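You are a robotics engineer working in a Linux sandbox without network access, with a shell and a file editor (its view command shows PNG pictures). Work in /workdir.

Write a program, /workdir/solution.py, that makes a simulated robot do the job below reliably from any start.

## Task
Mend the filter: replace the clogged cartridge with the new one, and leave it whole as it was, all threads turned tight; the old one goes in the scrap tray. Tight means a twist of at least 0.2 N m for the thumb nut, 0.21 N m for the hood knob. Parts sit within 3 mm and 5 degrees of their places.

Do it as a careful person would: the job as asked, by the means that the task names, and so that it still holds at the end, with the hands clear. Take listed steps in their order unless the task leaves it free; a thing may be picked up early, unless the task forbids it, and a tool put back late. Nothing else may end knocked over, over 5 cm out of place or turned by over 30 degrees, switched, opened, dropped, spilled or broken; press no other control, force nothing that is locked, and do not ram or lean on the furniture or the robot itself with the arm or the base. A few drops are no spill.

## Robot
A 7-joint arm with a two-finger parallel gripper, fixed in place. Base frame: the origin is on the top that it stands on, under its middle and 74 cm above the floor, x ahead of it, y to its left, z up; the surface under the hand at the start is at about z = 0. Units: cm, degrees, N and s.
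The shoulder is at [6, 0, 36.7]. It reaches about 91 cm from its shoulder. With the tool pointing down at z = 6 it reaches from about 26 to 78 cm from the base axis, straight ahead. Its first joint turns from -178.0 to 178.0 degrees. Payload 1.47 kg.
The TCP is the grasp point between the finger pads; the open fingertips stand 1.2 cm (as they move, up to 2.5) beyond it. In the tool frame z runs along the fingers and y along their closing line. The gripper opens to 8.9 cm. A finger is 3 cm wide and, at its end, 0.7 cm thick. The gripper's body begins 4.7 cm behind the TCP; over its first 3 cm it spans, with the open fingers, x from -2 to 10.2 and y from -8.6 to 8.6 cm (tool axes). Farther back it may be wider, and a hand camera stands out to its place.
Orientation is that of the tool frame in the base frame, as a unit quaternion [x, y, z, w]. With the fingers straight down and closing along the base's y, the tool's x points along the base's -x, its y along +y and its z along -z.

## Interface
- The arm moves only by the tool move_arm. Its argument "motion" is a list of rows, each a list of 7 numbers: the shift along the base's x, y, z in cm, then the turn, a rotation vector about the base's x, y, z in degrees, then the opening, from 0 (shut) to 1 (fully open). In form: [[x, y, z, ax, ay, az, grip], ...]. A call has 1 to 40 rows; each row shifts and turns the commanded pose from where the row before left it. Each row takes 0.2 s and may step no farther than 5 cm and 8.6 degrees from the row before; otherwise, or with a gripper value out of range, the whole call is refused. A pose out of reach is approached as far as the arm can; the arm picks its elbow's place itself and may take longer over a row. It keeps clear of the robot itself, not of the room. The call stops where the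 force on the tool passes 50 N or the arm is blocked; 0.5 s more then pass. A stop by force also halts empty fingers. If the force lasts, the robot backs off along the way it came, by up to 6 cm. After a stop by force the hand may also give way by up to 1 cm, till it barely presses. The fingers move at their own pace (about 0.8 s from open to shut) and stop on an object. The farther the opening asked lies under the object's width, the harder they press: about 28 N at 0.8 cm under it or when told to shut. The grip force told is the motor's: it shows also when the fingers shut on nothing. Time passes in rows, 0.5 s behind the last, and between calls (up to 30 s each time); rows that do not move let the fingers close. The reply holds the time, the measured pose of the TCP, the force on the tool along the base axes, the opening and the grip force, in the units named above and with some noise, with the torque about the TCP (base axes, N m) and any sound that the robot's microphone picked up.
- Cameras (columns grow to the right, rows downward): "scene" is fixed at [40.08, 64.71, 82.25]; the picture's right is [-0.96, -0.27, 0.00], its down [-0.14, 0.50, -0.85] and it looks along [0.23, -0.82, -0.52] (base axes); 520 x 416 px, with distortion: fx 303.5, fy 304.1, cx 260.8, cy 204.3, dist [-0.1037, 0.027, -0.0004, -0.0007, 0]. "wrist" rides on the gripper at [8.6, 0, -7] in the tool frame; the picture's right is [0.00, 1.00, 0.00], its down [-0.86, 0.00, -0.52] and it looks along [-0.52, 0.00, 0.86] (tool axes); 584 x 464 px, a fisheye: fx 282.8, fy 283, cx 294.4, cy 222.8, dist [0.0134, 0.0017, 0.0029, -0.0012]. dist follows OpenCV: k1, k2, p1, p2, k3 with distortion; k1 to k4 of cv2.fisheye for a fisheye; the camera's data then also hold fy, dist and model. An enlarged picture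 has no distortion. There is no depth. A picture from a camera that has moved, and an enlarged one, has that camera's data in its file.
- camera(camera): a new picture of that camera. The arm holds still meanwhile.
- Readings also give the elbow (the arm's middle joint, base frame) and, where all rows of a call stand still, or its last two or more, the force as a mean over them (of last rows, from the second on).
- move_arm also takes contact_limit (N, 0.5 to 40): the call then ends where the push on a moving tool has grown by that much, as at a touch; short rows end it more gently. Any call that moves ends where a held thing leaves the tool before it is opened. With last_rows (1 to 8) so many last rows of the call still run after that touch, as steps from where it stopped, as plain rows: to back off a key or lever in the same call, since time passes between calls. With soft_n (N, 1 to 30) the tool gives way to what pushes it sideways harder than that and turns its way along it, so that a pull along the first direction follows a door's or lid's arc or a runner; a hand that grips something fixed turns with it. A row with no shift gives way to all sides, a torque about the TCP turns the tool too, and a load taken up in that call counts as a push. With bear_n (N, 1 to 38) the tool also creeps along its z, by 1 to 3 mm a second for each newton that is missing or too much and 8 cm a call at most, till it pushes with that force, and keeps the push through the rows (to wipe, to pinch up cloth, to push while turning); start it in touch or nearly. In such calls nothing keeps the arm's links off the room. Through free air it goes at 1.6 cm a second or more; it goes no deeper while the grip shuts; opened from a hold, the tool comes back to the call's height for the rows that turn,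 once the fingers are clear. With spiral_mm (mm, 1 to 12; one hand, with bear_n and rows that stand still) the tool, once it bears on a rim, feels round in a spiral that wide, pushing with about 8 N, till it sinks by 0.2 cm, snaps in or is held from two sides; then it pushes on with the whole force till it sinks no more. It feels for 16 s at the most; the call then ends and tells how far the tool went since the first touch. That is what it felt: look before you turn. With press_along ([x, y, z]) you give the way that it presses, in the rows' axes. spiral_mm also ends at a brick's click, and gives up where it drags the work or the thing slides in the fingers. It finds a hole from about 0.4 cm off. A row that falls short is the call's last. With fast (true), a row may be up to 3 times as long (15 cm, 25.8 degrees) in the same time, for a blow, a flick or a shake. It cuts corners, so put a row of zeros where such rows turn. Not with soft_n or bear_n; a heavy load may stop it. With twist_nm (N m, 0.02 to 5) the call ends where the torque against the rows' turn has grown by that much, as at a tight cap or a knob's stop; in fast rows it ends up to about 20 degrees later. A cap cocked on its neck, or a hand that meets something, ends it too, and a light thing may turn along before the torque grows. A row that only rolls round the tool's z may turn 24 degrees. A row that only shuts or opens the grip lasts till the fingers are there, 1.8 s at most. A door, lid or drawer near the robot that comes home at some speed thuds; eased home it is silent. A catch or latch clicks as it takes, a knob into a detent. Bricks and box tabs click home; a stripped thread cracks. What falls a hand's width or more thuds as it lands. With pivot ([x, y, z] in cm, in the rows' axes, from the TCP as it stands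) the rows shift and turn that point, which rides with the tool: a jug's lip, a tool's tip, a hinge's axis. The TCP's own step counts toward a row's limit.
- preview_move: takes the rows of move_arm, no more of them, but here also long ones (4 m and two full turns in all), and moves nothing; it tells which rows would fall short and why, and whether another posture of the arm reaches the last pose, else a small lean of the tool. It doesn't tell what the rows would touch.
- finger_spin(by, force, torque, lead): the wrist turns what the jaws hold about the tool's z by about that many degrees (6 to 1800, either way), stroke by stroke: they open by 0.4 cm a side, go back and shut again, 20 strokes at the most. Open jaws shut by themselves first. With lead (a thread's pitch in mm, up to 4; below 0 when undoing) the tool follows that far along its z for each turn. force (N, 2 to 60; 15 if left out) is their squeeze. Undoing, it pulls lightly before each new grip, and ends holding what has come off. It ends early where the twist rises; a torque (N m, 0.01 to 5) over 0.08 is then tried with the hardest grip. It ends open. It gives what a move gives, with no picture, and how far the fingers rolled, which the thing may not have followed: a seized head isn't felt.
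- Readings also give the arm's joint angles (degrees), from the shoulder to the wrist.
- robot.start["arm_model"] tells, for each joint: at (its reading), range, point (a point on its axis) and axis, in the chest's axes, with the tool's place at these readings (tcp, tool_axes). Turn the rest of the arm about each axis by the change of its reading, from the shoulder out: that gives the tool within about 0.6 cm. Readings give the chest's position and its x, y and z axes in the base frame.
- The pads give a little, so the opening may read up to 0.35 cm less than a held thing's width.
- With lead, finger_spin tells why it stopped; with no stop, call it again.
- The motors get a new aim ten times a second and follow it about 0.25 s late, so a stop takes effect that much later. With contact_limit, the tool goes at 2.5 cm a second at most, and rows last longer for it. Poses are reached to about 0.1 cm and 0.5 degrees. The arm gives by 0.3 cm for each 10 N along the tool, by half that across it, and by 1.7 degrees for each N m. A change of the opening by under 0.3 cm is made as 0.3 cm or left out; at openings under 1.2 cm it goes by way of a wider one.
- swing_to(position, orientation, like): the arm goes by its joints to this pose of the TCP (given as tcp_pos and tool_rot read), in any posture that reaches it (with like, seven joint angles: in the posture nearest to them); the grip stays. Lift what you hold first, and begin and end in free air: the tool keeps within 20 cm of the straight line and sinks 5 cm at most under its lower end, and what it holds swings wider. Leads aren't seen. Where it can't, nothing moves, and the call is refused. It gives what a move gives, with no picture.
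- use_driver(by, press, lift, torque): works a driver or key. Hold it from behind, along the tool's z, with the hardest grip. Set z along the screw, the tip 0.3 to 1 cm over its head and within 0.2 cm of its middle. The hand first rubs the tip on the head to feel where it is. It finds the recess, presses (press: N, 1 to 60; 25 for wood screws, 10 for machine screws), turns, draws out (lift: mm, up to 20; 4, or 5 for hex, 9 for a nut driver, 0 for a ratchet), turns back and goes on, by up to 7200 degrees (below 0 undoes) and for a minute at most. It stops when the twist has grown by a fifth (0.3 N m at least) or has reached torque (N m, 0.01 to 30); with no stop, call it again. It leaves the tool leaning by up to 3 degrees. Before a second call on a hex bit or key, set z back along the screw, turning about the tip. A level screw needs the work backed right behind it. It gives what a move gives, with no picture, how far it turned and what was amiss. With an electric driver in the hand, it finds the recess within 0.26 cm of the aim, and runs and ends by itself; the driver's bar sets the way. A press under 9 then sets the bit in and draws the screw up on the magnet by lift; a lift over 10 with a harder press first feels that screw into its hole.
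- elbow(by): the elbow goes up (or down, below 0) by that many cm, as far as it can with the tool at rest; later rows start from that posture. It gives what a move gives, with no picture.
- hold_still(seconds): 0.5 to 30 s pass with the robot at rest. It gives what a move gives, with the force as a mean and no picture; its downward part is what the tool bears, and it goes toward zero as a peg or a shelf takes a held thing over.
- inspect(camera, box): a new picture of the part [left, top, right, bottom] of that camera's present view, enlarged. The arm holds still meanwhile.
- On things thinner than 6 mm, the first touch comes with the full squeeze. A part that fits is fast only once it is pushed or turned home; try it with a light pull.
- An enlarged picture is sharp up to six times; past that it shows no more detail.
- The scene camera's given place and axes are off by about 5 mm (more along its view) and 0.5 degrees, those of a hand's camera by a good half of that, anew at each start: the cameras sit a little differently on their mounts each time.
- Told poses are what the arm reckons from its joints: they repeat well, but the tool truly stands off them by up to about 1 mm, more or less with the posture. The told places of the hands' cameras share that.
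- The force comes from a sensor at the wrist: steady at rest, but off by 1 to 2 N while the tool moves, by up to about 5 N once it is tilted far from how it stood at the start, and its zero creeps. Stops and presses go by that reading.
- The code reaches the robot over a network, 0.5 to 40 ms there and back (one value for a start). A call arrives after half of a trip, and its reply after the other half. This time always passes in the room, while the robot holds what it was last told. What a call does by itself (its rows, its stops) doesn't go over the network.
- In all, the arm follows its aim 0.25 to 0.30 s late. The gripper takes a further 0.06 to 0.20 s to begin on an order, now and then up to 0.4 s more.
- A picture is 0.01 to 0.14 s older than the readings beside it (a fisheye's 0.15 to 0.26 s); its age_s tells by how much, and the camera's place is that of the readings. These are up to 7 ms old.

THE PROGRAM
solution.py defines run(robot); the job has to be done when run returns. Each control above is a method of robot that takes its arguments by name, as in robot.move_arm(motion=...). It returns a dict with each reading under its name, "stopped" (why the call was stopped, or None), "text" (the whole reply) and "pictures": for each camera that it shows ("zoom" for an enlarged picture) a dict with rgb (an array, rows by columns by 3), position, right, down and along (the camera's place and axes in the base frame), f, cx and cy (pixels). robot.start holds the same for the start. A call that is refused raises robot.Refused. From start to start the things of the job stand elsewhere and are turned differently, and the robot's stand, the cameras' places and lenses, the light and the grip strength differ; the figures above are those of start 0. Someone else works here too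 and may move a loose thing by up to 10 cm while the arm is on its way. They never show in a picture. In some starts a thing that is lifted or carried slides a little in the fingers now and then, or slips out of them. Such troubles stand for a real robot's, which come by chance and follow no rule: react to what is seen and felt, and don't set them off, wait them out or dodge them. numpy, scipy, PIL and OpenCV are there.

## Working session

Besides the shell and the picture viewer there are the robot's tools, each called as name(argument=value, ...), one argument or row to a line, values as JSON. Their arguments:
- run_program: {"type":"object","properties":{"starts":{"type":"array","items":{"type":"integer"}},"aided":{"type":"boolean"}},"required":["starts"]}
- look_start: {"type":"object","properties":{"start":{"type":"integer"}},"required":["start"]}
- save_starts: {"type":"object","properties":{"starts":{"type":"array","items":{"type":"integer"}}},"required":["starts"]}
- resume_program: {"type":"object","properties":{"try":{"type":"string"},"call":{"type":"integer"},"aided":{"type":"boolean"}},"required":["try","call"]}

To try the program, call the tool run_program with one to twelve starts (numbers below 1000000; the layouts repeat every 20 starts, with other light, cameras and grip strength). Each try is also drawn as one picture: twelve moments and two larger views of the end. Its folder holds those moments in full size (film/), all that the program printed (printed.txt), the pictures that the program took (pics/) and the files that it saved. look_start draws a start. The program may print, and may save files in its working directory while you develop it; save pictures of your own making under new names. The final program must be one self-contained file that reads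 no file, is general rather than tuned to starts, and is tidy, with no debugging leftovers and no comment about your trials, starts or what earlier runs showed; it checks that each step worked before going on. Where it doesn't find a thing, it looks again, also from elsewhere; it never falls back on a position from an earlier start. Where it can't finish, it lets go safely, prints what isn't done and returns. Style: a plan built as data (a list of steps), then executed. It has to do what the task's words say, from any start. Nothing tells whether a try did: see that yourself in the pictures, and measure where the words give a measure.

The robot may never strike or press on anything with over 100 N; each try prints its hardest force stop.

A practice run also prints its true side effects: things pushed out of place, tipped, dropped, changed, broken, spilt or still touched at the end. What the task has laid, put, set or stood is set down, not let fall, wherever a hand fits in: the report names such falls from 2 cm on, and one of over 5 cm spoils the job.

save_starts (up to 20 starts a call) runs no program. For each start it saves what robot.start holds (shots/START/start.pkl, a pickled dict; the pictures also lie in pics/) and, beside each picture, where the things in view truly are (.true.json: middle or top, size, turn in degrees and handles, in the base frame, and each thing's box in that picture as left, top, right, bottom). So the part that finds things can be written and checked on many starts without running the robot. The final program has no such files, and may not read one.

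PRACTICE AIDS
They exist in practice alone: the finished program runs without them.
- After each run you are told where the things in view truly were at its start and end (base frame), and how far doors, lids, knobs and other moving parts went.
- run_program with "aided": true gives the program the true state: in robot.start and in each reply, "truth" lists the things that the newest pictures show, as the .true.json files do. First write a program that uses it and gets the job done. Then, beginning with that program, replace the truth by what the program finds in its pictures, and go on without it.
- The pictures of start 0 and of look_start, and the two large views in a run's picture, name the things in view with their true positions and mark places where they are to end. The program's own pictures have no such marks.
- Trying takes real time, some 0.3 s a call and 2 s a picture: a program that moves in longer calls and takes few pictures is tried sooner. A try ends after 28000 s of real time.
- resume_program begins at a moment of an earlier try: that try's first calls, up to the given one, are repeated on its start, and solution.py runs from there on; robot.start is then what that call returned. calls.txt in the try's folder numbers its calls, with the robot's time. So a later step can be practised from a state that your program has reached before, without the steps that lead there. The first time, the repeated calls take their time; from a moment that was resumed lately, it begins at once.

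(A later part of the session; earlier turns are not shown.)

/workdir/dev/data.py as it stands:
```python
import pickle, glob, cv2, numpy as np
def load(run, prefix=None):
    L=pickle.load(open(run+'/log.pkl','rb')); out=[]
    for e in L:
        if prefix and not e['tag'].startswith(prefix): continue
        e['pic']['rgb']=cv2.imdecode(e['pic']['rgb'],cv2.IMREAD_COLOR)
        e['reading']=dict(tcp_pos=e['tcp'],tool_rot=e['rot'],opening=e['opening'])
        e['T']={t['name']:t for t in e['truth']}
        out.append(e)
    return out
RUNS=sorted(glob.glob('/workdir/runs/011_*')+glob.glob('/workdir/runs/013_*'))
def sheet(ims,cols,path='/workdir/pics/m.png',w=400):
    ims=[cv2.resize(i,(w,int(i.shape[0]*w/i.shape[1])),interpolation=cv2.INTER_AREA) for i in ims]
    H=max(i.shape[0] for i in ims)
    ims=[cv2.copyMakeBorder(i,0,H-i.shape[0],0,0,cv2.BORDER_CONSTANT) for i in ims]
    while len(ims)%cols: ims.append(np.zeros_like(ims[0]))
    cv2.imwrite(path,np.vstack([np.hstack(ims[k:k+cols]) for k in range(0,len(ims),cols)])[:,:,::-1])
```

```bash
cd /workdir; cat src/s5.py src/s6.py
```

```text
# ---------------------------------------------------------------- the arm

class Arm:
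    """The robot's controls, in terms of place, heading, pitch and the gap between the fingers."""

    def __init__(self, robot):
        self.robot, self.reading = robot, robot.start
        self.level, self.mount = 0.0, None
        self.gap, self.load = FULL_OPENING, None
        self.heading, self.pitch = bearing(self.tool.apply([1, 0, 0])), 0.0
        self.aim, self.turn = self.tcp, self.tool
        self.first_view = self.look()

    @property
    def tcp(self):
        return np.array(self.reading["tcp_pos"], float) - self.level * UP

    @property
    def tool(self):
        return Rotation.from_quat(self.reading["tool_rot"])

    @property
    def twist(self):
        return self.reading["wrist_torque"][2]

    def set_level(self, rise):
        """Counts heights from a bench that lies so much higher than thought."""
        self.level += rise
        self.aim = self.aim - rise * UP

    def swing(self, to, heading):
        """Goes to a place in free air and takes the posture with the elbow up."""
        azimuth = bearing(to)
        try:
            self.reading = self.robot.swing_to(position=(to + self.level * UP).tolist(),
                                               orientation=tool_turn(heading).as_quat().tolist(),
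                                               like=[azimuth, 0, 0, 120, 0, 60, azimuth - heading])
        except self.robot.Refused:
            self.go(to, heading)
        self.aim, self.turn, self.heading, self.pitch = to, tool_turn(heading), heading, 0.0
        if self.reading["stopped"]:
            self.aim, self.turn = self.tcp, self.tool
            raise Trouble("the arm was stopped on its way")

    def rows(self, to, heading, pitch, step):
        shift, roll, nod = to - self.aim, heading - self.heading, pitch - self.pitch
        only_rolls = np.linalg.norm(shift) < abs(roll) / 1000 and pitch == self.pitch == 0
        count = max(1, int(np.ceil(max(np.linalg.norm(shift) / step, np.hypot(roll, nod) / (23 if only_rolls else 8)))))
        turns = [self.turn] + [tool_turn(self.heading + roll * k / count, self.pitch + nod * k / count)
                               for k in range(count + 1)]
        spins = [(after * before.inv()).as_rotvec(degrees=True) for before, after in zip(turns, turns[1:])]
        straighten = [[0, 0, 0, *spins[0]]] if np.linalg.norm(spins[0]) > 0.05 else []
        return straighten + [[*(shift / count), *spin] for spin in spins[1:]]

    def send(self, rows, **limits):
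        """Runs rows of shifts and turns. Returns why they were stopped, if they were."""
        grip = float(np.clip(self.gap / FULL_OPENING, 0, 1))
        motion = [[float(value) for value in row] + [grip] for row in rows]
        for first in range(0, len(motion), 40):
            self.reading = self.robot.move_arm(motion=motion[first:first + 40], **limits)
            if self.reading["stopped"]:
                break
        return self.reading["stopped"]

    def move(self, to=None, heading=None, pitch=None, gap=None, step=3.5, rest=0, **limits):
        """Moves in a straight line. Returns whether a limit ended the move early."""
        to = self.aim if to is None else np.array(to, float)
        heading = self.heading if heading is None else heading
        pitch = self.pitch if pitch is None else pitch
        self.gap = self.gap if gap is None else gap
        stopped = self.send(self.rows(to, heading, pitch, step) + [[0] * 6] * rest, **limits)
        if not stopped:
            self.aim, self.turn, self.heading, self.pitch = to, tool_turn(heading, pitch), heading, pitch
        elif "row's line" in stopped:
            way = unit(to - self.aim)
            self.aim = self.aim + way * np.dot(self.tcp - self.aim, way)
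            self.turn = tool_turn(self.heading, self.pitch)
        else:
            self.take_over((self.heading + heading) / 2)
        self.check_load()
        return bool(stopped)

    def take_over(self, near_heading):
        """Goes on from the measured pose, as the robot does after a stop."""
        self.aim, self.turn = self.tcp, self.tool
        ahead = self.tool.apply([1, 0, 0])
        self.heading = near_heading + wrap(bearing(ahead) - near_heading)
        pitch = 90 - lean(ahead)
        self.pitch = pitch if abs(pitch) > 3 else 0.0

    def check_load(self):
        lost = "left the tool" in (self.reading["stopped"] or "") or self.reading["finger_force"] < 4
        if self.load and lost:
            self.load = None
            raise Slipped

    def go(self, to=None, heading=None, pitch=None, gap=None, step=3.5, rest=0):
        """Moves through free air, where nothing may stop the arm."""
        if self.move(to, heading, pitch, gap, step, rest):
            raise Trouble("the arm was stopped on its way")
        if rest and np.linalg.norm(self.tcp - self.aim) > 0.2:
            goal, self.aim = self.aim, self.tcp
            self.move(goal, rest=rest)

    def rise(self, z):
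        if self.aim[2] < z - 0.05:
            self.go(at_height(self.aim, z))

    def bear(self, force, spiral=None):
        """Presses along the fingers; with a spiral, feels round for the way in."""
        self.send([[0] * 6] * 3, bear_n=force, **({"spiral_mm": spiral} if spiral else {}))
        self.take_over(self.heading)
        self.check_load()

    def grip(self, width, hard=False):
        """Shuts the fingers on something. Returns whether it has that width."""
        self.move(gap=0.0 if hard else width - 0.3)
        return self.reading["finger_force"] > 4 and abs(self.reading["opening"] - width + 0.1) < 0.45

    def release(self, gap):
        self.load = None
        self.move(gap=min(gap, FULL_OPENING))

    def wait(self, seconds):
        self.reading = self.robot.hold_still(seconds=seconds)

    def view(self, picture):
        return View(picture, self.level, (self.tcp, self.tool, self.reading["opening"]), self.mount)

    def look(self):
        return self.view(self.robot.camera(camera="wrist")["pictures"]["wrist"])

    def look_from_afar(self):
        return View(self.robot.camera(camera="scene")["pictures"]["scene"], self.level)

    def zoom(self, point, radius):
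        """An enlarged view of the hand camera round a point."""
        first = self.first_view
        same = first.tcp + (first.tool * self.tool.inv()).apply(point - self.tcp)
        size = np.array(first.rgb.shape[1::-1])
        half = np.clip(radius * first.scale(same), 49, size[1] / 2 - 1)
        middle = np.clip(first.project(same), half, size - half)
        box = [int(value) for value in (*(middle - half), *(middle + half))]
        return self.view(self.robot.inspect(camera="wrist", box=box)["pictures"]["zoom"])


# ---------------------------------------------------------------- the workplace

class Bench:
    """What is known of the things on the bench, and where the hand has room among them."""

    def __init__(self, axis):
        self.axis, self.room = axis, Room(axis)
        self.stack = [OLD, DISC, NUT, HOOD, KNOB]
        self.loose = {}
        self.tray = None
        self.tone = None

    def note(self, view):
        self.room.carve(view)
        points = bench_points(view, self.axis)
        if view.tool is not None and len(points) > 200:
            self.tone = np.median(view.read(tones(view), points), axis=0)

    def on_rod(self, pose):
        return apart(pose.middle, self.axis) < 0.7 and lean(pose.axis) < 15 and pose.foot[2] < ROD_TOP + 0.2

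    def tray_margin(self, points):
        """How far inside the tray's rim points are."""
        middle, half, angle = self.tray
        local = (points - middle) @ towards(np.array([angle, angle + 90.0])).T
        return (half - np.abs(local)).min(axis=-1)

    def floor(self, point):
        return TRAY_FLOOR if self.tray_margin(point) > 0 else 0.0

    def gaps(self, points, skip):
        """How far points are from the filter, the tray's rim and the loose parts other than one."""
        solids = [(self.axis, 5.2, 0.8), (self.axis, 3.4, 3.8), (self.axis, 0.4, ROD_TOP)]
        solids += [(self.axis, part.radius, part.seat + part.height) for part in self.stack if part is not skip]
        for part, pose in self.loose.items():
            if part is not skip:
                spread = part.radius if lean(pose.axis) < 20 else np.hypot(part.radius, part.height / 2)
                solids.append((pose.middle, spread, pose.middle[2] + pose.sag))
        z = points[..., 2]
        offsets = [(apart(points, middle) - radius, z - top) for middle, radius, top in solids]
        offsets.append((np.abs(self.tray_margin(points)) - 0.4, z - TRAY_RIM))
        return np.min([np.hypot(np.maximum(out, 0), np.maximum(over, 0)) + np.minimum(np.maximum(out, over), 0)
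                       for out, over in offsets], axis=0)

    def crowding(self, tcp, heading, opening, skip, pitch=0.0):
        """0 where the hand has ample room and the wrist is at ease; over 10 where it may well touch something."""
        points = tcp + tool_turn(heading, pitch).apply(hand_points(opening))
        known = np.maximum(1.5 - self.gaps(points, skip), 0) ** 3
        unknown = np.maximum(2.0 - self.room.gaps(points), 0) ** 2 * (apart(points, tcp) > opening / 2 + 2.5)
        under = np.maximum(0.1 - points[:, 2], 0)
        roll = abs(heading - bearing(tcp))
        return 4 * known.sum() + 0.15 * unknown.sum() + 100 * under.sum() + (roll / 110) ** 4

    def best_heading(self, tcp, opening, skip, liked):
        headings = bearing(tcp) + np.arange(-150, 151, 10.0)
        return min(headings, key=lambda h: self.crowding(tcp, h, opening, skip) + abs(h - liked) / 300)

    def free_spots(self, part, view, near, far):
        """Places round the filter where a view shows bare bench for a part, each with a rating of its room."""
        spots = (self.axis + np.arange(near, far, 1.5)[:, None, None] * towards(np.arange(0, 360, 10.0))).reshape(-1, 3)
        spots = spots[np.abs(apart(spots, np.zeros(3)) - 51) < 20]
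        patch = level_grid(np.zeros(3), part.radius + 2.5, 0.5).reshape(-1, 3)
        patch = spots[:, None] + patch[apart(patch, np.zeros(3)) <= part.radius + 2.5]
        bare = view.read(bare_bench(view, self.axis).astype(np.float32), patch) * view.shows(patch)
        spots = spots[bare.mean(axis=1) > 0.985]
        cost = 0.15 * apart(spots, self.axis) + 0.1 * np.maximum(9 - self.room.gaps(spots + 8 * UP), 0) ** 2
        cost += 0.3 * np.maximum(self.tray_margin(spots) + 4 + part.radius, 0) ** 2
        for other, pose in self.loose.items():
            if other is not part:
                wanted = 11.0 if HOOD in (part, other) else 8.0
                cost += 0.5 * np.maximum(wanted - apart(spots, pose.middle), 0) ** 2
                way = self.axis + np.linspace(0, 1, 12)[:, None, None] * (spots - self.axis)
                cost += 0.3 * np.maximum(part.radius + other.radius + 1 - apart(way, pose.middle).min(axis=0), 0) ** 2
        return [(cost[i], spots[i]) for i in np.argsort(cost)]

    def parking(self, part, view, liked):
        """A place and a heading to set a part down with, or None."""
        options, opening = [], part.width + 1.6
        for cost, spot in self.free_spots(part, view, 10.5, 24)[:12]:
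            tcp = spot + part.hold * UP
            heading = self.best_heading(tcp, opening, part, liked)
            options.append((cost + self.crowding(tcp, heading, opening, part), spot, heading))
        return min(options, key=lambda option: option[0])[1:] if options else None

    def plausible(self, part, points):
        """From 0 to 1, whether a part's middle can be at these points."""
        z, from_axis = points[..., 2], apart(points, self.axis)
        resting = (z < max(part.radius, part.height / 2) + 1.5) + 0.7 * (from_axis < 4 + part.radius)
        in_the_open = self.room.gaps(points * [1, 1, 0] + 9 * UP) > 0.5
        rating = np.minimum(resting, 1) * np.where(in_the_open | (from_axis < 8), 1, 0.25) * (1 - 0.01 * z)
        for other, pose in self.loose.items():
            if other is not part:
                rating *= np.where(apart(points, pose.middle) < other.radius + 0.5, 0.3, 1)
        return rating * (np.abs(apart(points, np.zeros(3)) - np.mean(REACH)) < np.ptp(REACH) / 2 + 3)
```

```bash
cd /workdir; cat src/s7.py
```

```text
# ---------------------------------------------------------------- the job

class Job:
    """The steps of the repair."""

    def __init__(self, robot):
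        self.arm = Arm(robot)
        self.bench = None
        self.vent_turn = self.label = None

    @property
    def axis(self):
        return self.bench.axis

    @property
    def azimuth(self):
        return bearing(self.axis)

    # ------------------------------------------------ getting to know the place

    def find_filter(self):
        arm = self.arm
        views = [arm.look_from_afar(), arm.first_view]
        for azimuth in (0, -40, 40, -80, 80, None):
            for guess in hood_guesses(views):
                top = self.hood_below(guess)
                if top is not None and self.measure_filter(top):
                    self.bench.note(View(views[0].picture, arm.level))
                    return
            if azimuth is not None:
                arm.rise(SURVEY + 2)
                arm.swing(50 * towards(azimuth) + 40 * UP, azimuth)
                arm.go(rest=2)
                views = [arm.look_from_afar(), arm.look()]
        raise Trouble("the filter was not found")

    def hood_below(self, guess):
        """The middle of the hood's top, seen from high over a guessed place; or None."""
        arm = self.arm
        arm.rise(SURVEY + 2)
        arm.swing(at_height(guess, SURVEY + 2), bearing(guess))
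        arm.go(gap=FULL_OPENING, rest=2)
        ring = vents(arm.zoom(guess, 7.5), guess, reach=4.5)
        return ring[0] if ring and len(ring[1]) >= 7 else None

    def measure_filter(self, top):
        """Feels the knob's height, then measures the hand camera's mount and the filter's axis on the vents."""
        arm, azimuth = self.arm, bearing(top)
        touch = KNOB.seat + KNOB.height + finger_reach(0)
        arm.go(at_height(top, touch + 3), gap=0.0)
        if not arm.move(at_height(top, touch - 2), step=0.2, contact_limit=3):
            return False
        arm.set_level(arm.tcp[2] - touch + 0.03)
        arm.rise(HOOD_TOP + HOVER)
        sightings = []
        for roll, over in ((0, HOVER), (100, HOVER), (50, 4.5), (20, 14), (-50, 4.5), (-100, HOVER)):
            arm.go(heading=azimuth + roll, gap=FULL_OPENING)
            arm.go(top + over * UP, rest=2)
            view = arm.zoom(top, 4)
            ring = vents(view, top)
            if ring:
                sightings.append((view, ring))
        result = calibrate(sightings, top) if len(sightings) >= 4 else None
        if result:
            arm.mount, axis, self.vent_turn = result
            self.bench = Bench(axis)
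        return bool(result)

    def circle(self, middle):
        """Takes the camera round a place, high up, and pauses on three sides of it."""
        arm, azimuth = self.arm, bearing(middle)
        middle = towards(azimuth) * np.clip(apart(middle, np.zeros(3)), 34, 66)
        arm.rise(SURVEY)
        for roll in sorted((-110, 0, 110), reverse=bool(arm.heading > azimuth)):
            arm.go(at_height(middle + 5 * towards(azimuth + roll), SURVEY), azimuth + roll, 0.0, FULL_OPENING, rest=2)
            yield

    def overview(self):
        view = self.arm.look()
        self.bench.note(view)
        return view

    def label_view(self):
        return self.arm.zoom(at_height(self.axis, 9), 6)

    def survey(self):
        """Maps the bench, finds the tray and the new cartridge, and notes how the hood's label faces."""
        wide, close = zip(*[(self.overview(), self.label_view()) for _ in self.circle(self.axis)])
        self.label = label_band(close, at_height(self.axis, HOOD.seat))
        self.find_tray(wide)
        self.search(NEW, self.axis, wide)

    def surroundings(self, middle):
        """The middles of the areas to look over for something that was last near a place."""
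        farther = [self.axis + 20 * towards(self.azimuth + angle) for angle in (90, -90, 0, 180)]
        return [middle] + [place for place in [self.axis] + farther if apart(place, middle) > 8]

    def find_tray(self, views):
        tray = tray_outline(views, self.axis)
        for middle in self.surroundings(self.axis):
            tray = tray or tray_outline([self.overview() for _ in self.circle(middle)], middle)
        if not tray:
            raise Trouble("the scrap tray was not found")
        self.bench.tray = tray

    # ------------------------------------------------ finding parts

    def travel(self, to, heading, gap=None):
        """Goes over everything to a place and down to it. Returns whether the way down was free."""
        arm = self.arm
        if apart(arm.aim, to) > 1.5 or abs(arm.heading - heading) > 5 or arm.pitch:
            z = max(TRAVEL, to[2])
            arm.rise(z)
            arm.go(at_height(to, max(z, min(arm.aim[2], z + 4))), heading, 0.0, gap)
        if to[2] < min(arm.aim[2] - 1, TRAVEL - 2) and arm.move(to, heading, gap=gap, step=0.5, contact_limit=6):
            arm.rise(TRAVEL)
            return False
        arm.go(to, heading, gap=gap, rest=2)
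        return True

    def over_filter(self, z, heading=None, gap=None):
        if heading is None:
            heading = self.azimuth + np.clip(self.arm.heading - self.azimuth, -90, 90)
        if not self.travel(at_height(self.axis, z), heading, gap):
            raise Trouble("something is in the way over the filter")

    def close_view(self, part, middle, liked, turn=0.0):
        """An enlarged view of a place from just above it, with the hand turned as it would grip there."""
        opening = min(part.width + 2, FULL_OPENING)
        middle_in_reach = towards(bearing(middle)) * np.clip(apart(middle, np.zeros(3)), *REACH)
        heading = self.bench.best_heading(at_height(middle, middle[2] - part.height / 2 + part.hold), opening, part, liked)
        heading -= turn * np.sign(heading - bearing(middle) + 1e-6)
        hover = at_height(middle_in_reach, middle[2] + part.height / 2 + HOVER)
        while hover[2] < TRAVEL and self.bench.crowding(hover, heading, opening, None) > 8:
            hover[2] += 2
        self.travel(hover, heading, opening)
        self.arm.go(rest=1)
        return self.arm.zoom(middle, max(part.radius, part.height / 2) + 2.4)

    def standing_in(self, view, part, guess):
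        """The part, if the view shows it standing upright near a place."""
        pose = Pose.standing(part, at_height(guess, self.bench.floor(guess)))
        if part is HOOD:
            found = fit_vents(pose, view, LEVEL, reach=2.5)
            return found and found[0]
        pose, share, _ = fit_shifted(pose, view, LEVEL, 2.0)
        if part.drums[1:] and fit_shifted(Pose(part, pose.middle, -UP), view, LEVEL, 1.0)[1] > share:
            return None
        return pose if share > 0.7 and has_colour(view, pose, self.bench.tone) else None

    def examine(self, part, guess):
        """The pose of a part near a guessed middle, or None if it is not there."""
        view = self.close_view(part, guess, self.arm.heading)
        pose = self.standing_in(view, part, guess)
        if pose and apart(pose.middle, self.arm.aim) > 0.8:
            pose = self.standing_in(self.close_view(part, pose.middle, self.arm.heading), part, pose.middle) or pose
        return pose

    def seen_on_rod(self, part):
        """The part's pose if it is on the rod, at whatever height."""
        self.over_filter(max(part.seat + part.height + HOVER, ROD_TOP + 4), gap=FULL_OPENING)
        middle = (part.seat + ROD_TOP) / 2 if part.height < 3 else part.seat + 0.8
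        pose = Pose.standing(part, at_height(self.axis, middle))
        view = self.arm.zoom(pose.top, part.radius + 2.4)
        pose, share, _ = fit_shifted(pose, view, UP[None], middle - part.seat + 0.3)
        if part is HOOD:
            found = fit_vents(pose, view, UP[None])
            return found and found[0]
        pose, share, _ = snap(pose, [Edges(view)], np.eye(3))
        return pose if share > 0.62 and has_colour(view, pose, self.bench.tone) and self.bench.on_rod(pose) else None

    def search(self, part, near, views=None):
        """Looks for a loose part, first round a place and then farther off, and notes where it is."""
        self.bench.loose.pop(part, None)
        for middle in self.surroundings(near):
            views = views or [self.overview() for _ in self.circle(middle)]
            for guess in colour_spots(views, part, middle, lambda points: self.bench.plausible(part, points)):
                pose = self.examine(part, guess)
                if pose:
                    self.bench.loose[part] = pose
                    return pose
            views = None
        raise Trouble(f"the {part.name} was not found")

    def locate(self, part):
        """Looks at a loose part where it was last seen, and searches if it is gone."""
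        last = self.bench.loose[part].middle
        self.bench.loose[part] = self.examine(part, last) or self.search(part, last)
        return self.bench.loose[part]

    def recover(self, part):
        """Finds a part that has slipped out of the fingers."""
        arm, bench = self.arm, self.bench
        print(f"The {part.name} slipped out of the fingers; looking for it.")
        last = arm.tcp
        arm.wait(2)
        arm.rise(TRAVEL)
        if part in bench.stack:
            bench.stack.remove(part)
        pose = apart(last, self.axis) < 3 and self.seen_on_rod(part) or self.search(part, last)
        if bench.on_rod(pose):
            bench.loose.pop(part, None)
            bench.stack.append(part)

    # ------------------------------------------------ taking hold

    def reach_for(self, part, tcp, hard=False):
        """Lowers the open fingers round a part and shuts them. Returns whether they hold it."""
        arm = self.arm
        start = arm.aim
        arm.go(at_height(tcp, start[2]), gap=min(part.width + 1.6, FULL_OPENING))
        if not arm.move(tcp, step=0.5, contact_limit=5) and arm.grip(part.width, hard):
            arm.load = part
            return True
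        arm.release(part.width + 1.6)
        arm.rise(start[2])
        return False

    def grip_on_rod(self, part, heading, hard=False):
        """Takes hold of the top part of the filter. Returns the height of its foot."""
        for _ in range(3):
            self.over_filter(max(part.seat + part.height + HOVER, ROD_TOP + 4), heading, FULL_OPENING)
            pose = self.seen_on_rod(part)
            if pose:
                foot = part.seat if pose.foot[2] < part.seat + 0.25 else pose.foot[2]
                self.arm.go(heading=heading)
                if self.reach_for(part, at_height(self.axis, foot + part.hold), hard):
                    return foot
            heading -= 25 * np.sign(heading - self.azimuth + 1e-6)
        raise Trouble(f"the {part.name} could not be gripped on the filter")

    def wind_back(self, part, heading, hard=False):
        """Lets go of a part on its thread, turns the hand back and grips again."""
        arm = self.arm
        arm.release(part.width + 1.0)
        arm.go(heading=heading)
        arm.load = part if arm.grip(part.width, hard) else None
        if not arm.load:
            raise Slipped

    def unscrew(self, part):
        """Undoes a part by half turns, until a light pull lifts it."""
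        arm = self.arm
        foot = self.grip_on_rod(part, self.azimuth - 90, hard=True)
        for stroke in range(26):
            foot = min(foot + part.pitch / 2, ROD_TOP)
            tcp = at_height(self.axis, foot + part.hold)
            arm.move(tcp, self.azimuth + 90)
            if foot > part.seat + 0.42:
                arm.grip(part.width)
                if not arm.move(tcp + 0.7 * UP, step=0.12, contact_limit=5):
                    return
                arm.move(tcp)
            self.wind_back(part, self.azimuth - 90, hard=stroke % 14 == 0)
        raise Trouble(f"the {part.name} does not come off")

    def fetch(self, part, heading):
        """Ends with the part upright in the fingers and lifted clear, wherever it was."""
        arm, bench = self.arm, self.bench
        if part in bench.stack:
            if part.pitch:
                self.unscrew(part)
            else:
                self.grip_on_rod(part, heading)
            if arm.move(at_height(self.axis, CARRY + part.hold), step=0.5, contact_limit=15):
                raise Trouble(f"the {part.name} is stuck on the rod")
            bench.stack.remove(part)
            return
        for _ in range(6):
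            pose = self.locate(part)
            if self.reach_for(part, pose.foot + part.hold * UP):
                del bench.loose[part]
                arm.go(at_height(arm.aim, CARRY + part.hold))
                return
        raise Trouble(f"the {part.name} could not be picked up")

    # ------------------------------------------------ putting down

    def set_down(self, part, foot, heading):
        """Lowers the held part till it rests, and lets go. Returns False if something was in the way."""
        arm = self.arm
        tcp, high = foot + part.hold * UP, arm.aim[2]
        arm.go(at_height(tcp, high), heading)
        if arm.move(tcp + 1.5 * UP, step=0.5, contact_limit=6) or not arm.move(tcp - UP, step=0.3, contact_limit=3):
            arm.go(at_height(tcp, high), rest=2)
            return False
        arm.release(part.width + 1.6)
        self.bench.loose[part] = Pose.standing(part, foot)
        arm.go(foot + (part.height + HOVER) * UP)
        return True

    def choose_parking(self, part):
        for roll in (0, -80, 80):
            heading = self.azimuth + np.clip(self.arm.heading - self.azimuth + roll, -90, 90)
            self.over_filter(SURVEY - 2, heading)
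            choice = self.bench.parking(part, self.overview(), self.azimuth + (60 if part.pitch else 0))
            if choice:
                return choice
        raise Trouble(f"there is no free place for the {part.name}")

    def park(self, part, choice):
        for _ in range(4):
            if self.set_down(part, *choice):
                return
            choice = self.choose_parking(part)
        raise Trouble(f"the {part.name} could not be set down")

    def take_off(self, part):
        """Takes the top part off the filter and stands it on the bench."""
        bench = self.bench
        for _ in range(6):
            try:
                choice = self.choose_parking(part)
                self.fetch(part, self.azimuth + np.clip(choice[1] - self.azimuth, -90, 90))
                self.park(part, choice)
                self.locate(part)
            except Slipped:
                self.recover(part)
            pose = bench.loose.get(part)
            if pose and lean(pose.axis) < 10 and pose.foot[2] < 0.3 and apart(pose.middle, self.axis) > 8.5:
                return
        raise Trouble(f"the {part.name} could not be set aside")

    def tray_spot(self):
        """The place in the tray nearest its middle that the arm reaches with ease."""
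        spots = level_grid(self.bench.tray[0], 5, 0.25).reshape(-1, 3)
        spots = spots[self.bench.tray_margin(spots) > OLD.radius + 1.3]
        radius = apart(spots, np.zeros(3))
        strain = np.maximum(REACH[0] + 1.5 - radius, 0) + np.maximum(radius - REACH[1] + 1.5, 0)
        return at_height(spots[np.argmin(10 * strain + apart(spots, self.bench.tray[0]))], TRAY_FLOOR)

    def scrap(self, part):
        """Takes the top part off the filter and stands it in the scrap tray."""
        arm, bench = self.arm, self.bench
        for _ in range(6):
            try:
                if not arm.load:
                    self.over_filter(SURVEY - 2, gap=FULL_OPENING)
                    self.find_tray([self.overview()])
                    self.fetch(part, arm.heading)
                spot = self.tray_spot()
                heading = bench.best_heading(spot + part.hold * UP, part.width + 1.6, part, arm.heading)
                arm.go(at_height(spot, arm.aim[2]), heading, rest=2)
                view = arm.look()
                bench.tray = tray_outline([view], spot) or bench.tray
                if bench.tray_margin(spot) < part.radius + 0.8 or not self.set_down(part, spot, heading):
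                    continue
                pose = self.locate(part)
                arm.go(at_height(arm.aim, TRAVEL + 4), rest=2)
                self.find_tray([self.overview()])
                if bench.tray_margin(pose.middle) > part.radius - 0.5:
                    return
            except Slipped:
                self.recover(part)
        raise Trouble(f"the {part.name} is not in the scrap tray")

    # ------------------------------------------------ putting on

    def in_hand(self, part):
        """Where the held part's foot is from the TCP, and by how much its top leans toward the camera."""
        arm = self.arm
        ahead, side, down = arm.tool.as_matrix().T
        pose = Pose(part, arm.tcp + down * (part.hold - part.height / 2), -down)
        view = arm.zoom(pose.top - pose.axis * min(part.height / 2, 2), part.radius + 1.6)
        arm.go()
        slid, share, _ = fit_shifted(pose.moved(0.3 * down), view, down[None], 0.8)
        if part is HOOD:
            found = fit_vents(slid, view, [ahead, down], [side])
            pose = found[0] if found else pose
        elif share > 0.4:
            free, better, _ = fit_shifted(slid, view, np.array([ahead, down]), 0.8, [side])
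            pose = free if better > share + 0.35 and better > 0.6 else slid
        tilt = np.degrees(np.arcsin(pose.axis @ ahead))
        return arm.tool.inv().apply(pose.foot - arm.tcp), tilt if abs(tilt) > 1.5 else 0.0

    def lower_onto_rod(self, part, heading):
        """Brings the held part over the rod and lowers it till it rests. Returns how far the TCP is from its foot."""
        arm = self.arm
        arm.go(at_height(self.axis, CARRY + part.hold), heading, rest=2)
        foot, tilt = self.in_hand(part)
        offset = -tool_turn(heading, tilt).apply(foot)
        arm.go(at_height(self.axis, CARRY) + offset, pitch=tilt)
        if not arm.move(at_height(self.axis, part.seat - 0.8) + offset, step=0.5, contact_limit=6):
            raise Trouble(f"the {part.name} met nothing on its way down")
        return offset

    def work_down(self, part, offset, depth):
        """Presses a part that has caught on an edge, feeling for the way in, till its foot is at a depth."""
        arm = self.arm
        for spiral in (None, 3, 5, 5):
            if arm.tcp[2] - offset[2] < depth:
                return True
            arm.bear(8, spiral)
            arm.move(at_height(arm.aim, part.seat - 0.8 + offset[2]), step=0.4, contact_limit=3)
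        return arm.tcp[2] - offset[2] < depth

    def put_on(self, part):
        """Puts a loose part on the filter and sees that it is down on its seat, or on the start of its thread."""
        arm, bench = self.arm, self.bench
        depth = part.seat + (1.0 if part.pitch else 0.3)
        for _ in range(7):
            try:
                if not arm.load:
                    self.fetch(part, arm.heading)
                heading = self.azimuth + (90 if part.pitch else np.clip(arm.heading - self.azimuth, -90, 90))
                offset = self.lower_onto_rod(part, heading)
                if not self.work_down(part, offset, depth):
                    arm.go(at_height(arm.aim, CARRY + offset[2]), step=1.0)
                    continue
                bench.stack.append(part)
                if part.pitch and not self.screw_on(part):
                    continue
                arm.release(part.width + 1.6)
            except Slipped:
                self.recover(part)
            if part in bench.stack:
                pose = self.seen_on_rod(part)
                if pose and pose.foot[2] < part.seat + 0.3:
                    return
                if not pose:
                    self.recover(part)
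        raise Trouble(f"the {part.name} does not go down to its seat")

    def screw_on(self, part):
        """Runs a part down its thread by half turns. Returns whether it got to where the twist rises."""
        arm = self.arm
        tcp = arm.aim
        for stroke in range(20):
            tcp = at_height(tcp, max(tcp[2] - part.pitch / 2, part.seat + part.hold - 0.05))
            if arm.move(tcp, self.azimuth - 90, twist_nm=0.12) and stroke >= 7:
                return True
            self.wind_back(part, self.azimuth + 90)
            tcp = at_height(self.axis, tcp[2])
        arm.release(part.width + 1.6)
        return False

    def tighten(self, part):
        """Turns a part on in small steps, till the wrist has felt well over the twist asked for three times."""
        arm, felt = self.arm, [0.0] * 3
        for enough in (1.4, 1.3, 1.15):
            zero = arm.twist
            self.grip_on_rod(part, self.azimuth + 80, hard=True)
            while arm.heading > self.azimuth - 80 and sorted(felt)[-3] < 1.4 * part.tight:
                arm.move(heading=arm.heading - 3)
                felt.append(arm.twist - zero)
            arm.release(part.width + 1.6)
            arm.rise(TRAVEL)
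            if sorted(felt)[-3] >= enough * part.tight:
                return
        raise Trouble(f"the {part.name} took only {sorted(felt)[-3]:.2f} N m")

    def hood_error(self, error=None):
        """How far the seated hood is turned from where it was; the label tells that where it is not yet known."""
        arm = self.arm
        if error is None:
            label = label_band([self.label_view() for _ in self.circle(self.axis)], at_height(self.axis, HOOD.seat))
        self.over_filter(HOOD_TOP + HOVER, gap=FULL_OPENING)
        view = arm.zoom(at_height(self.axis, HOOD_TOP), 4)
        found = fit_vents(Pose.standing(HOOD, at_height(self.axis, HOOD.seat)), view, np.eye(3))
        if not found:
            raise Trouble("the hood's vents are not to be seen")
        turn = found[1] - self.vent_turn
        return label_turn(self.label, label, turn) if error is None else error + wrap(turn - error, 30)

    def align_hood(self):
        """Turns the hood so that its label faces as it did."""
        arm, error = self.arm, self.hood_error()
        for attempt in range(6):
            if abs(error) < 2:
                return
            turn = -np.clip(error, -150, 150)
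            self.grip_on_rod(HOOD, self.azimuth - turn / 2 + 4 * attempt)
            arm.move(heading=arm.heading + turn, twist_nm=0.4)
            arm.release(FULL_OPENING)
            error = self.hood_error(error + turn)
        print(f"The hood is left turned by {error:.0f} degrees.")

    # ------------------------------------------------ ending

    def withdraw(self):
        """Sets down whatever is still held and takes the hand clear."""
        arm = self.arm
        if arm.load:
            arm.move(at_height(arm.aim, 2.6), step=0.4, contact_limit=4)
        arm.release(arm.reading["opening"] + 1.6)
        arm.rise(SURVEY)


PLAN = [
    ("find the filter", Job.find_filter),
    ("find the scrap tray and the new cartridge", Job.survey),
    ("take off the hood knob", Job.take_off, KNOB),
    ("take off the hood", Job.take_off, HOOD),
    ("take off the thumb nut", Job.take_off, NUT),
    ("take off the clamp disc", Job.take_off, DISC),
    ("put the clogged cartridge in the scrap tray", Job.scrap, OLD),
    ("put on the new cartridge", Job.put_on, NEW),
    ("put on the clamp disc", Job.put_on, DISC),
    ("screw on the thumb nut", Job.put_on, NUT),
    ("tighten the thumb nut", Job.tighten, NUT),
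    ("put on the hood", Job.put_on, HOOD),
    ("turn the hood as it was", Job.align_hood),
    ("screw on the hood knob", Job.put_on, KNOB),
    ("tighten the hood knob", Job.tighten, KNOB),
]


def run(robot):
    job = Job(robot)
    for number, (name, step, *arguments) in enumerate(PLAN):
        try:
            step(job, *arguments)
        except (Trouble, Slipped, robot.Refused) as reason:
            print(f"Stopped: {str(reason) or 'a part slipped'}. Not done: " + "; ".join(rest[0] for rest in PLAN[number:]))
            break
        print("Done:", name)
    try:
        job.withdraw()
    except (Trouble, Slipped, robot.Refused):
        print("The hand could not be taken clear.")
```

```bash
cd /workdir; cat dev/tail.py; cat dev/lib.py; ls dev; ls runs/024_start6
```

```text
# ======== dev tail
import pickle as _pk, builtins as _b, traceback as _tb, time as _t
np.set_printoptions(suppress=True)
_f=open('dbg.txt','w'); _REC=[]
def dbg(*a): _b.print(*a,file=_f,flush=True)
def print(*a):
    dbg('##',*a)
    if not str(a[0]).startswith('Done'): _b.print(*a)
def _pack(r):
    r=dict(r)
    if r.get('pictures'): r['pictures']={k:{**p,'rgb':cv2.imencode('.png',p['rgb'])[1]} for k,p in r['pictures'].items()}
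    return r
def _fmt(x):
    if isinstance(x,Pose): return '%s@%s lean %.0f/%.0f'%(x.part.name[-6:],np.round(x.foot,2),lean(x.axis),bearing(x.axis))
    if isinstance(x,Part): return x.name
    if isinstance(x,np.ndarray): return str(np.round(x,2)) if x.size<8 else 'arr'
    if isinstance(x,(float,np.floating)): return '%.2f'%x
    if isinstance(x,(tuple,list)): return '('+', '.join(map(_fmt,x))+')'
    if isinstance(x,(View,Edges,Job,Arm,Bench)) or callable(x): return '.'
    return str(x)[:60]
_depth=[0]
def _trace(fn):
    def g(*a,**k):
        dbg('  '*_depth[0]+'>',fn.__name__,*[_fmt(x) for x in a if _fmt(x)!='.']); _depth[0]+=1
        try: r=fn(*a,**k)
        finally: _depth[0]-=1
        if r is not None: dbg('  '*_depth[0]+'<',fn.__name__,_fmt(r))
        return r
    g.__name__=fn.__name__
    return g
def _brief(fn):
    def g(*a,**k):
        r=fn(*a,**k); dbg('  '*_depth[0]+'=',fn.__name__,_fmt(r)); return r
    return g
for _n in 'snap fit_vents calibrate colour_spots tray_outline has_colour label_turn hood_guesses'.split(): globals()[_n]=_brief(globals()[_n])
Bench.parking=_brief(Bench.parking)
for _n,_v in list(vars(Job).items()):
    if callable(_v) and _n not in ('__init__','circle','overview','label_view','surroundings','travel','over_filter','wind_back'): setattr(Job,_n,_trace(_v))
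class _Rob:
    def __init__(s,r): s._r=r; s.start=r.start; s.Refused=r.Refused; _REC.append(('start',{},_pack(r.start))); s.n=0
    def __getattr__(s,name):
        fn=getattr(s._r,name)
        def call(**k):
            s.n+=1
            try: r=fn(**k)
            except s.Refused as e: _REC.append((name,k,str(e))); dbg('REFUSED',name,e); raise
            _REC.append((name,k,_pack(r)))
            if name in ('move_arm','swing_to'):
                x=Rotation.from_quat(r['tool_rot']).apply([1,0,0])
                heard=[l for l in r['text'].split('\n') if 'heard' in l or 'short' in l]
                dbg('  '*_depth[0]+'.',s.n,'t%.0f'%r['clock'],r['tcp_pos'],'h%.0f p%.1f'%(bearing(x),90-lean(x)),'F',r['wrist_force'],'Tz',r['wrist_torque'][2],'o',r['opening'],r['finger_force'],*[f'{a}={b}' for a,b in k.items() if a not in('motion','position','orientation','like')],(r['stopped'] or '')[:50],*[h[:80] for h in heard])
            elif name!='hold_still': dbg('  '*_depth[0]+'.',s.n,name)
            if r.get('truth') and r.get('pictures'):
                for t in r['truth']:
                    if 'tilt' in t and t['name']!='leaflet':
                        key=(t['centre'],t['tilt'])
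                        if _T.get(t['name'])!=key: dbg('  '*_depth[0]+'   TRUTH',t['name'],t['centre'],'yaw',t['yaw'],'tilt',t['tilt'])
                        _T[t['name']]=key
            return r
        return call
_T={}; _V=[]
_zoom=Arm.zoom
def _z(self,point,radius):
    import sys
    v=_zoom(self,point,radius); fr=sys._getframe(1); who=fr.f_code.co_name; job=fr.f_locals.get('self'); part=fr.f_locals.get('part')
    _V.append(dict(who=who,part=part and part.name,call=len(_REC)-1,level=self.level,mount=self.mount,hand=(v.tcp,v.tool.as_quat(),v.opening),point=point,axis=job.bench.axis if getattr(job,'bench',None) else None,tone=job.bench.tone if getattr(job,'bench',None) else None))
    return v
Arm.zoom=_z
_run=run
def run(robot):
    rob=_Rob(robot)
    try: _run(rob)
    except Exception: _b.print(_tb.format_exc()[-900:]); dbg(_tb.format_exc())
    finally: _pk.dump(_REC,open('rec.pkl','wb')); _pk.dump(_V,open('zooms.pkl','wb'))
import glob
for _f in sorted(glob.glob('/workdir/src/s*.py')): exec(compile(open(_f).read(),_f,'exec'))
exec(open('/workdir/dev/data.py').read())
MOUNTS=pickle.load(open('/workdir/dev/mounts.pkl','rb'))
def mk(e,run): return View(e['pic'],0.0,(np.array(e['tcp']),Rotation.from_quat(e['rot']),e['opening']),MOUNTS[run][:6])
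base.py
cam.py
data.py
dots.py
e1.py
e10.py
e11.py
e2.py
e3.py
e4.py
e5.py
e6.py
e7.py
e8.py
e9.py
edge.py
h.py
lib.py
mk.sh
mont.py
mounts.pkl
t1.py
t2.py
t3.py
tail.py
v1.py
v1lib.py
v2.py
x1.py
calls.txt
dbg.txt
film
film.png
pics
printed.txt
rec.pkl
solution.py
zooms.pkl
```

```bash
cd /workdir; grep -v -E "^\s*\. " runs/024_start6/dbg.txt | tail -70 | cut -c1-260
```

```text
      > close_view filter hood [ 40.41 -14.01   2.9 ] -76.87
      < close_view .
      > standing_in filter hood [ 40.41 -14.01   2.9 ]
        = fit_vents None
    = colour_spots ([ 45.94 -16.8    9.9 ], [ 46.44 -23.3    4.9 ], [ 40.44 -21.8    3.9 ])
    > examine filter hood [ 45.94 -16.8    9.9 ]
      > close_view filter hood [ 45.94 -16.8    9.9 ] -108.16
      < close_view .
      > standing_in filter hood [ 45.94 -16.8    9.9 ]
        = fit_vents None
    > examine filter hood [ 46.44 -23.3    4.9 ]
      > close_view filter hood [ 46.44 -23.3    4.9 ] -70.09
      < close_view .
      > standing_in filter hood [ 46.44 -23.3    4.9 ]
        = fit_vents None
    > examine filter hood [ 40.44 -21.8    3.9 ]
      > close_view filter hood [ 40.44 -21.8    3.9 ] -66.65
      < close_view .
      > standing_in filter hood [ 40.44 -21.8    3.9 ]
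        = fit_vents None
    = colour_spots ([ 45.53 -16.81   3.9 ], [ 45.53 -10.31   5.9 ], [ 52.53 -10.81   2.9 ])
    > examine filter hood [ 45.53 -16.81   3.9 ]
      > close_view filter hood [ 45.53 -16.81   3.9 ] -152.53
      < close_view .
      > standing_in filter hood [ 45.53 -16.81   3.9 ]
        = fit_vents None
    > examine filter hood [ 45.53 -10.31   5.9 ]
      > close_view filter hood [ 45.53 -10.31   5.9 ] -70.26
      < close_view .
      > standing_in filter hood [ 45.53 -10.31   5.9 ]
        = fit_vents None
    > examine filter hood [ 52.53 -10.81   2.9 ]
      > close_view filter hood [ 52.53 -10.81   2.9 ] -42.75
      < close_view .
      > standing_in filter hood [ 52.53 -10.81   2.9 ]
        = fit_vents None
    = colour_spots ([ 44.73 -17.01   5.9 ], [ 41.23 -12.01   4.9 ], [ 39.23 -20.01   2.9 ])
    > examine filter hood [ 44.73 -17.01   5.9 ]
      > close_view filter hood [ 44.73 -17.01   5.9 ] -130.35
      < close_view .
      > standing_in filter hood [ 44.73 -17.01   5.9 ]
        = fit_vents None
    > examine filter hood [ 41.23 -12.01   4.9 ]
      > close_view filter hood [ 41.23 -12.01   4.9 ] -30.82
      < close_view .
      > standing_in filter hood [ 41.23 -12.01   4.9 ]
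        = fit_vents None
    > examine filter hood [ 39.23 -20.01   2.9 ]
      > close_view filter hood [ 39.23 -20.01   2.9 ] -6.24
      < close_view .
      > standing_in filter hood [ 39.23 -20.01   2.9 ]
        = fit_vents None
    = colour_spots ([ 46.73 -17.6    5.9 ], [ 49.73 -23.1    2.9 ], [ 52.73 -16.6    2.9 ])
    > examine filter hood [ 46.73 -17.6    5.9 ]
      > close_view filter hood [ 46.73 -17.6    5.9 ] -130.35
      < close_view .
      > standing_in filter hood [ 46.73 -17.6    5.9 ]
        = fit_vents None
    > examine filter hood [ 49.73 -23.1    2.9 ]
      > close_view filter hood [ 49.73 -23.1    2.9 ] -70.64
      < close_view .
      > standing_in filter hood [ 49.73 -23.1    2.9 ]
        = fit_vents None
    > examine filter hood [ 52.73 -16.6    2.9 ]
      > close_view filter hood [ 52.73 -16.6    2.9 ] -64.91
      < close_view .
      > standing_in filter hood [ 52.73 -16.6    2.9 ]
        = fit_vents None
## Stopped: the filter hood was not found. Not done: put on the hood; turn the hood as it was; screw on the hood knob; tighten the hood knob
> withdraw
```

```bash
cd /workdir; n=$(grep -n "> put_on filter hood" runs/024_start6/dbg.txt | head -1 | cut -d: -f1); sed -n "$n,$((n+60))p" runs/024_start6/dbg.txt | cut -c1-220
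```

```text
sed: -e expression #1, char 1: unknown command: ','
```

```bash
cd /workdir; grep -n -E "##|TRUTH" runs/024_start18/dbg.txt | cut -c1-200 | tail -70
```

```text
2:   TRUTH new cartridge [68.8, -24.4, 2.8] yaw -30.0 tilt 0
3:   TRUTH filter hood [56.0, -17.0, 7.6] yaw 180.0 tilt 0
4:   TRUTH hood knob [56.0, -17.0, 13.1] yaw 180.0 tilt 0
5:   TRUTH scrap tray [39.5, -15.5, 1.5] yaw 180.0 tilt 0
38:## Done: find the filter
67:## Done: find the scrap tray and the new cartridge
163:## The hood knob slipped out of the fingers; looking for it.
169:       TRUTH hood knob [58.1, -5.8, 1.0] yaw -40.0 tilt 0
190:## Done: take off the hood knob
205:         TRUTH thumb nut [56.0, -17.0, 10.6] yaw 180.0 tilt 0
231:         TRUTH filter hood [67.3, -13.0, 4.6] yaw -180.0 tilt 0
232:         TRUTH clogged cartridge [56.0, -17.0, 5.8] yaw 180.0 tilt 0
239:## Done: take off the hood
245:     TRUTH clamp disc [56.0, -17.0, 9.2] yaw 180.0 tilt 0
352:         TRUTH thumb nut [49.2, -5.3, 0.7] yaw -91.0 tilt 0
361:## Done: take off the thumb nut
403:         TRUTH clamp disc [49.2, -28.7, 0.7] yaw -178.0 tilt 0
412:## Done: take off the clamp disc
442:   TRUTH clogged cartridge [39.0, -15.4, 16.8] yaw 180.0 tilt 0
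457:         TRUTH clogged cartridge [39.1, -15.5, 3.2] yaw 179.0 tilt 0
469:## Done: put the clogged cartridge in the scrap tray
496:       TRUTH new cartridge [55.9, -17.1, 16.9] yaw -31.0 tilt 0
510:     TRUTH new cartridge [56.0, -17.1, 5.8] yaw -31.0 tilt 0
515:## Done: put on the new cartridge
543:## The clamp disc slipped out of the fingers; looking for it.
549:       TRUTH clamp disc [56.0, -17.0, 9.2] yaw 177.0 tilt 0
561:## Done: put on the clamp disc
587:## The thumb nut slipped out of the fingers; looking for it.
593:       TRUTH thumb nut [49.8, 0.2, 0.7] yaw 106.0 tilt 180
743:## Stopped: the thumb nut was not found. Not done: screw on the thumb nut; tighten the thumb nut; put on the hood; turn the hood as it was; screw on the hood knob; tighten the hood knob
```

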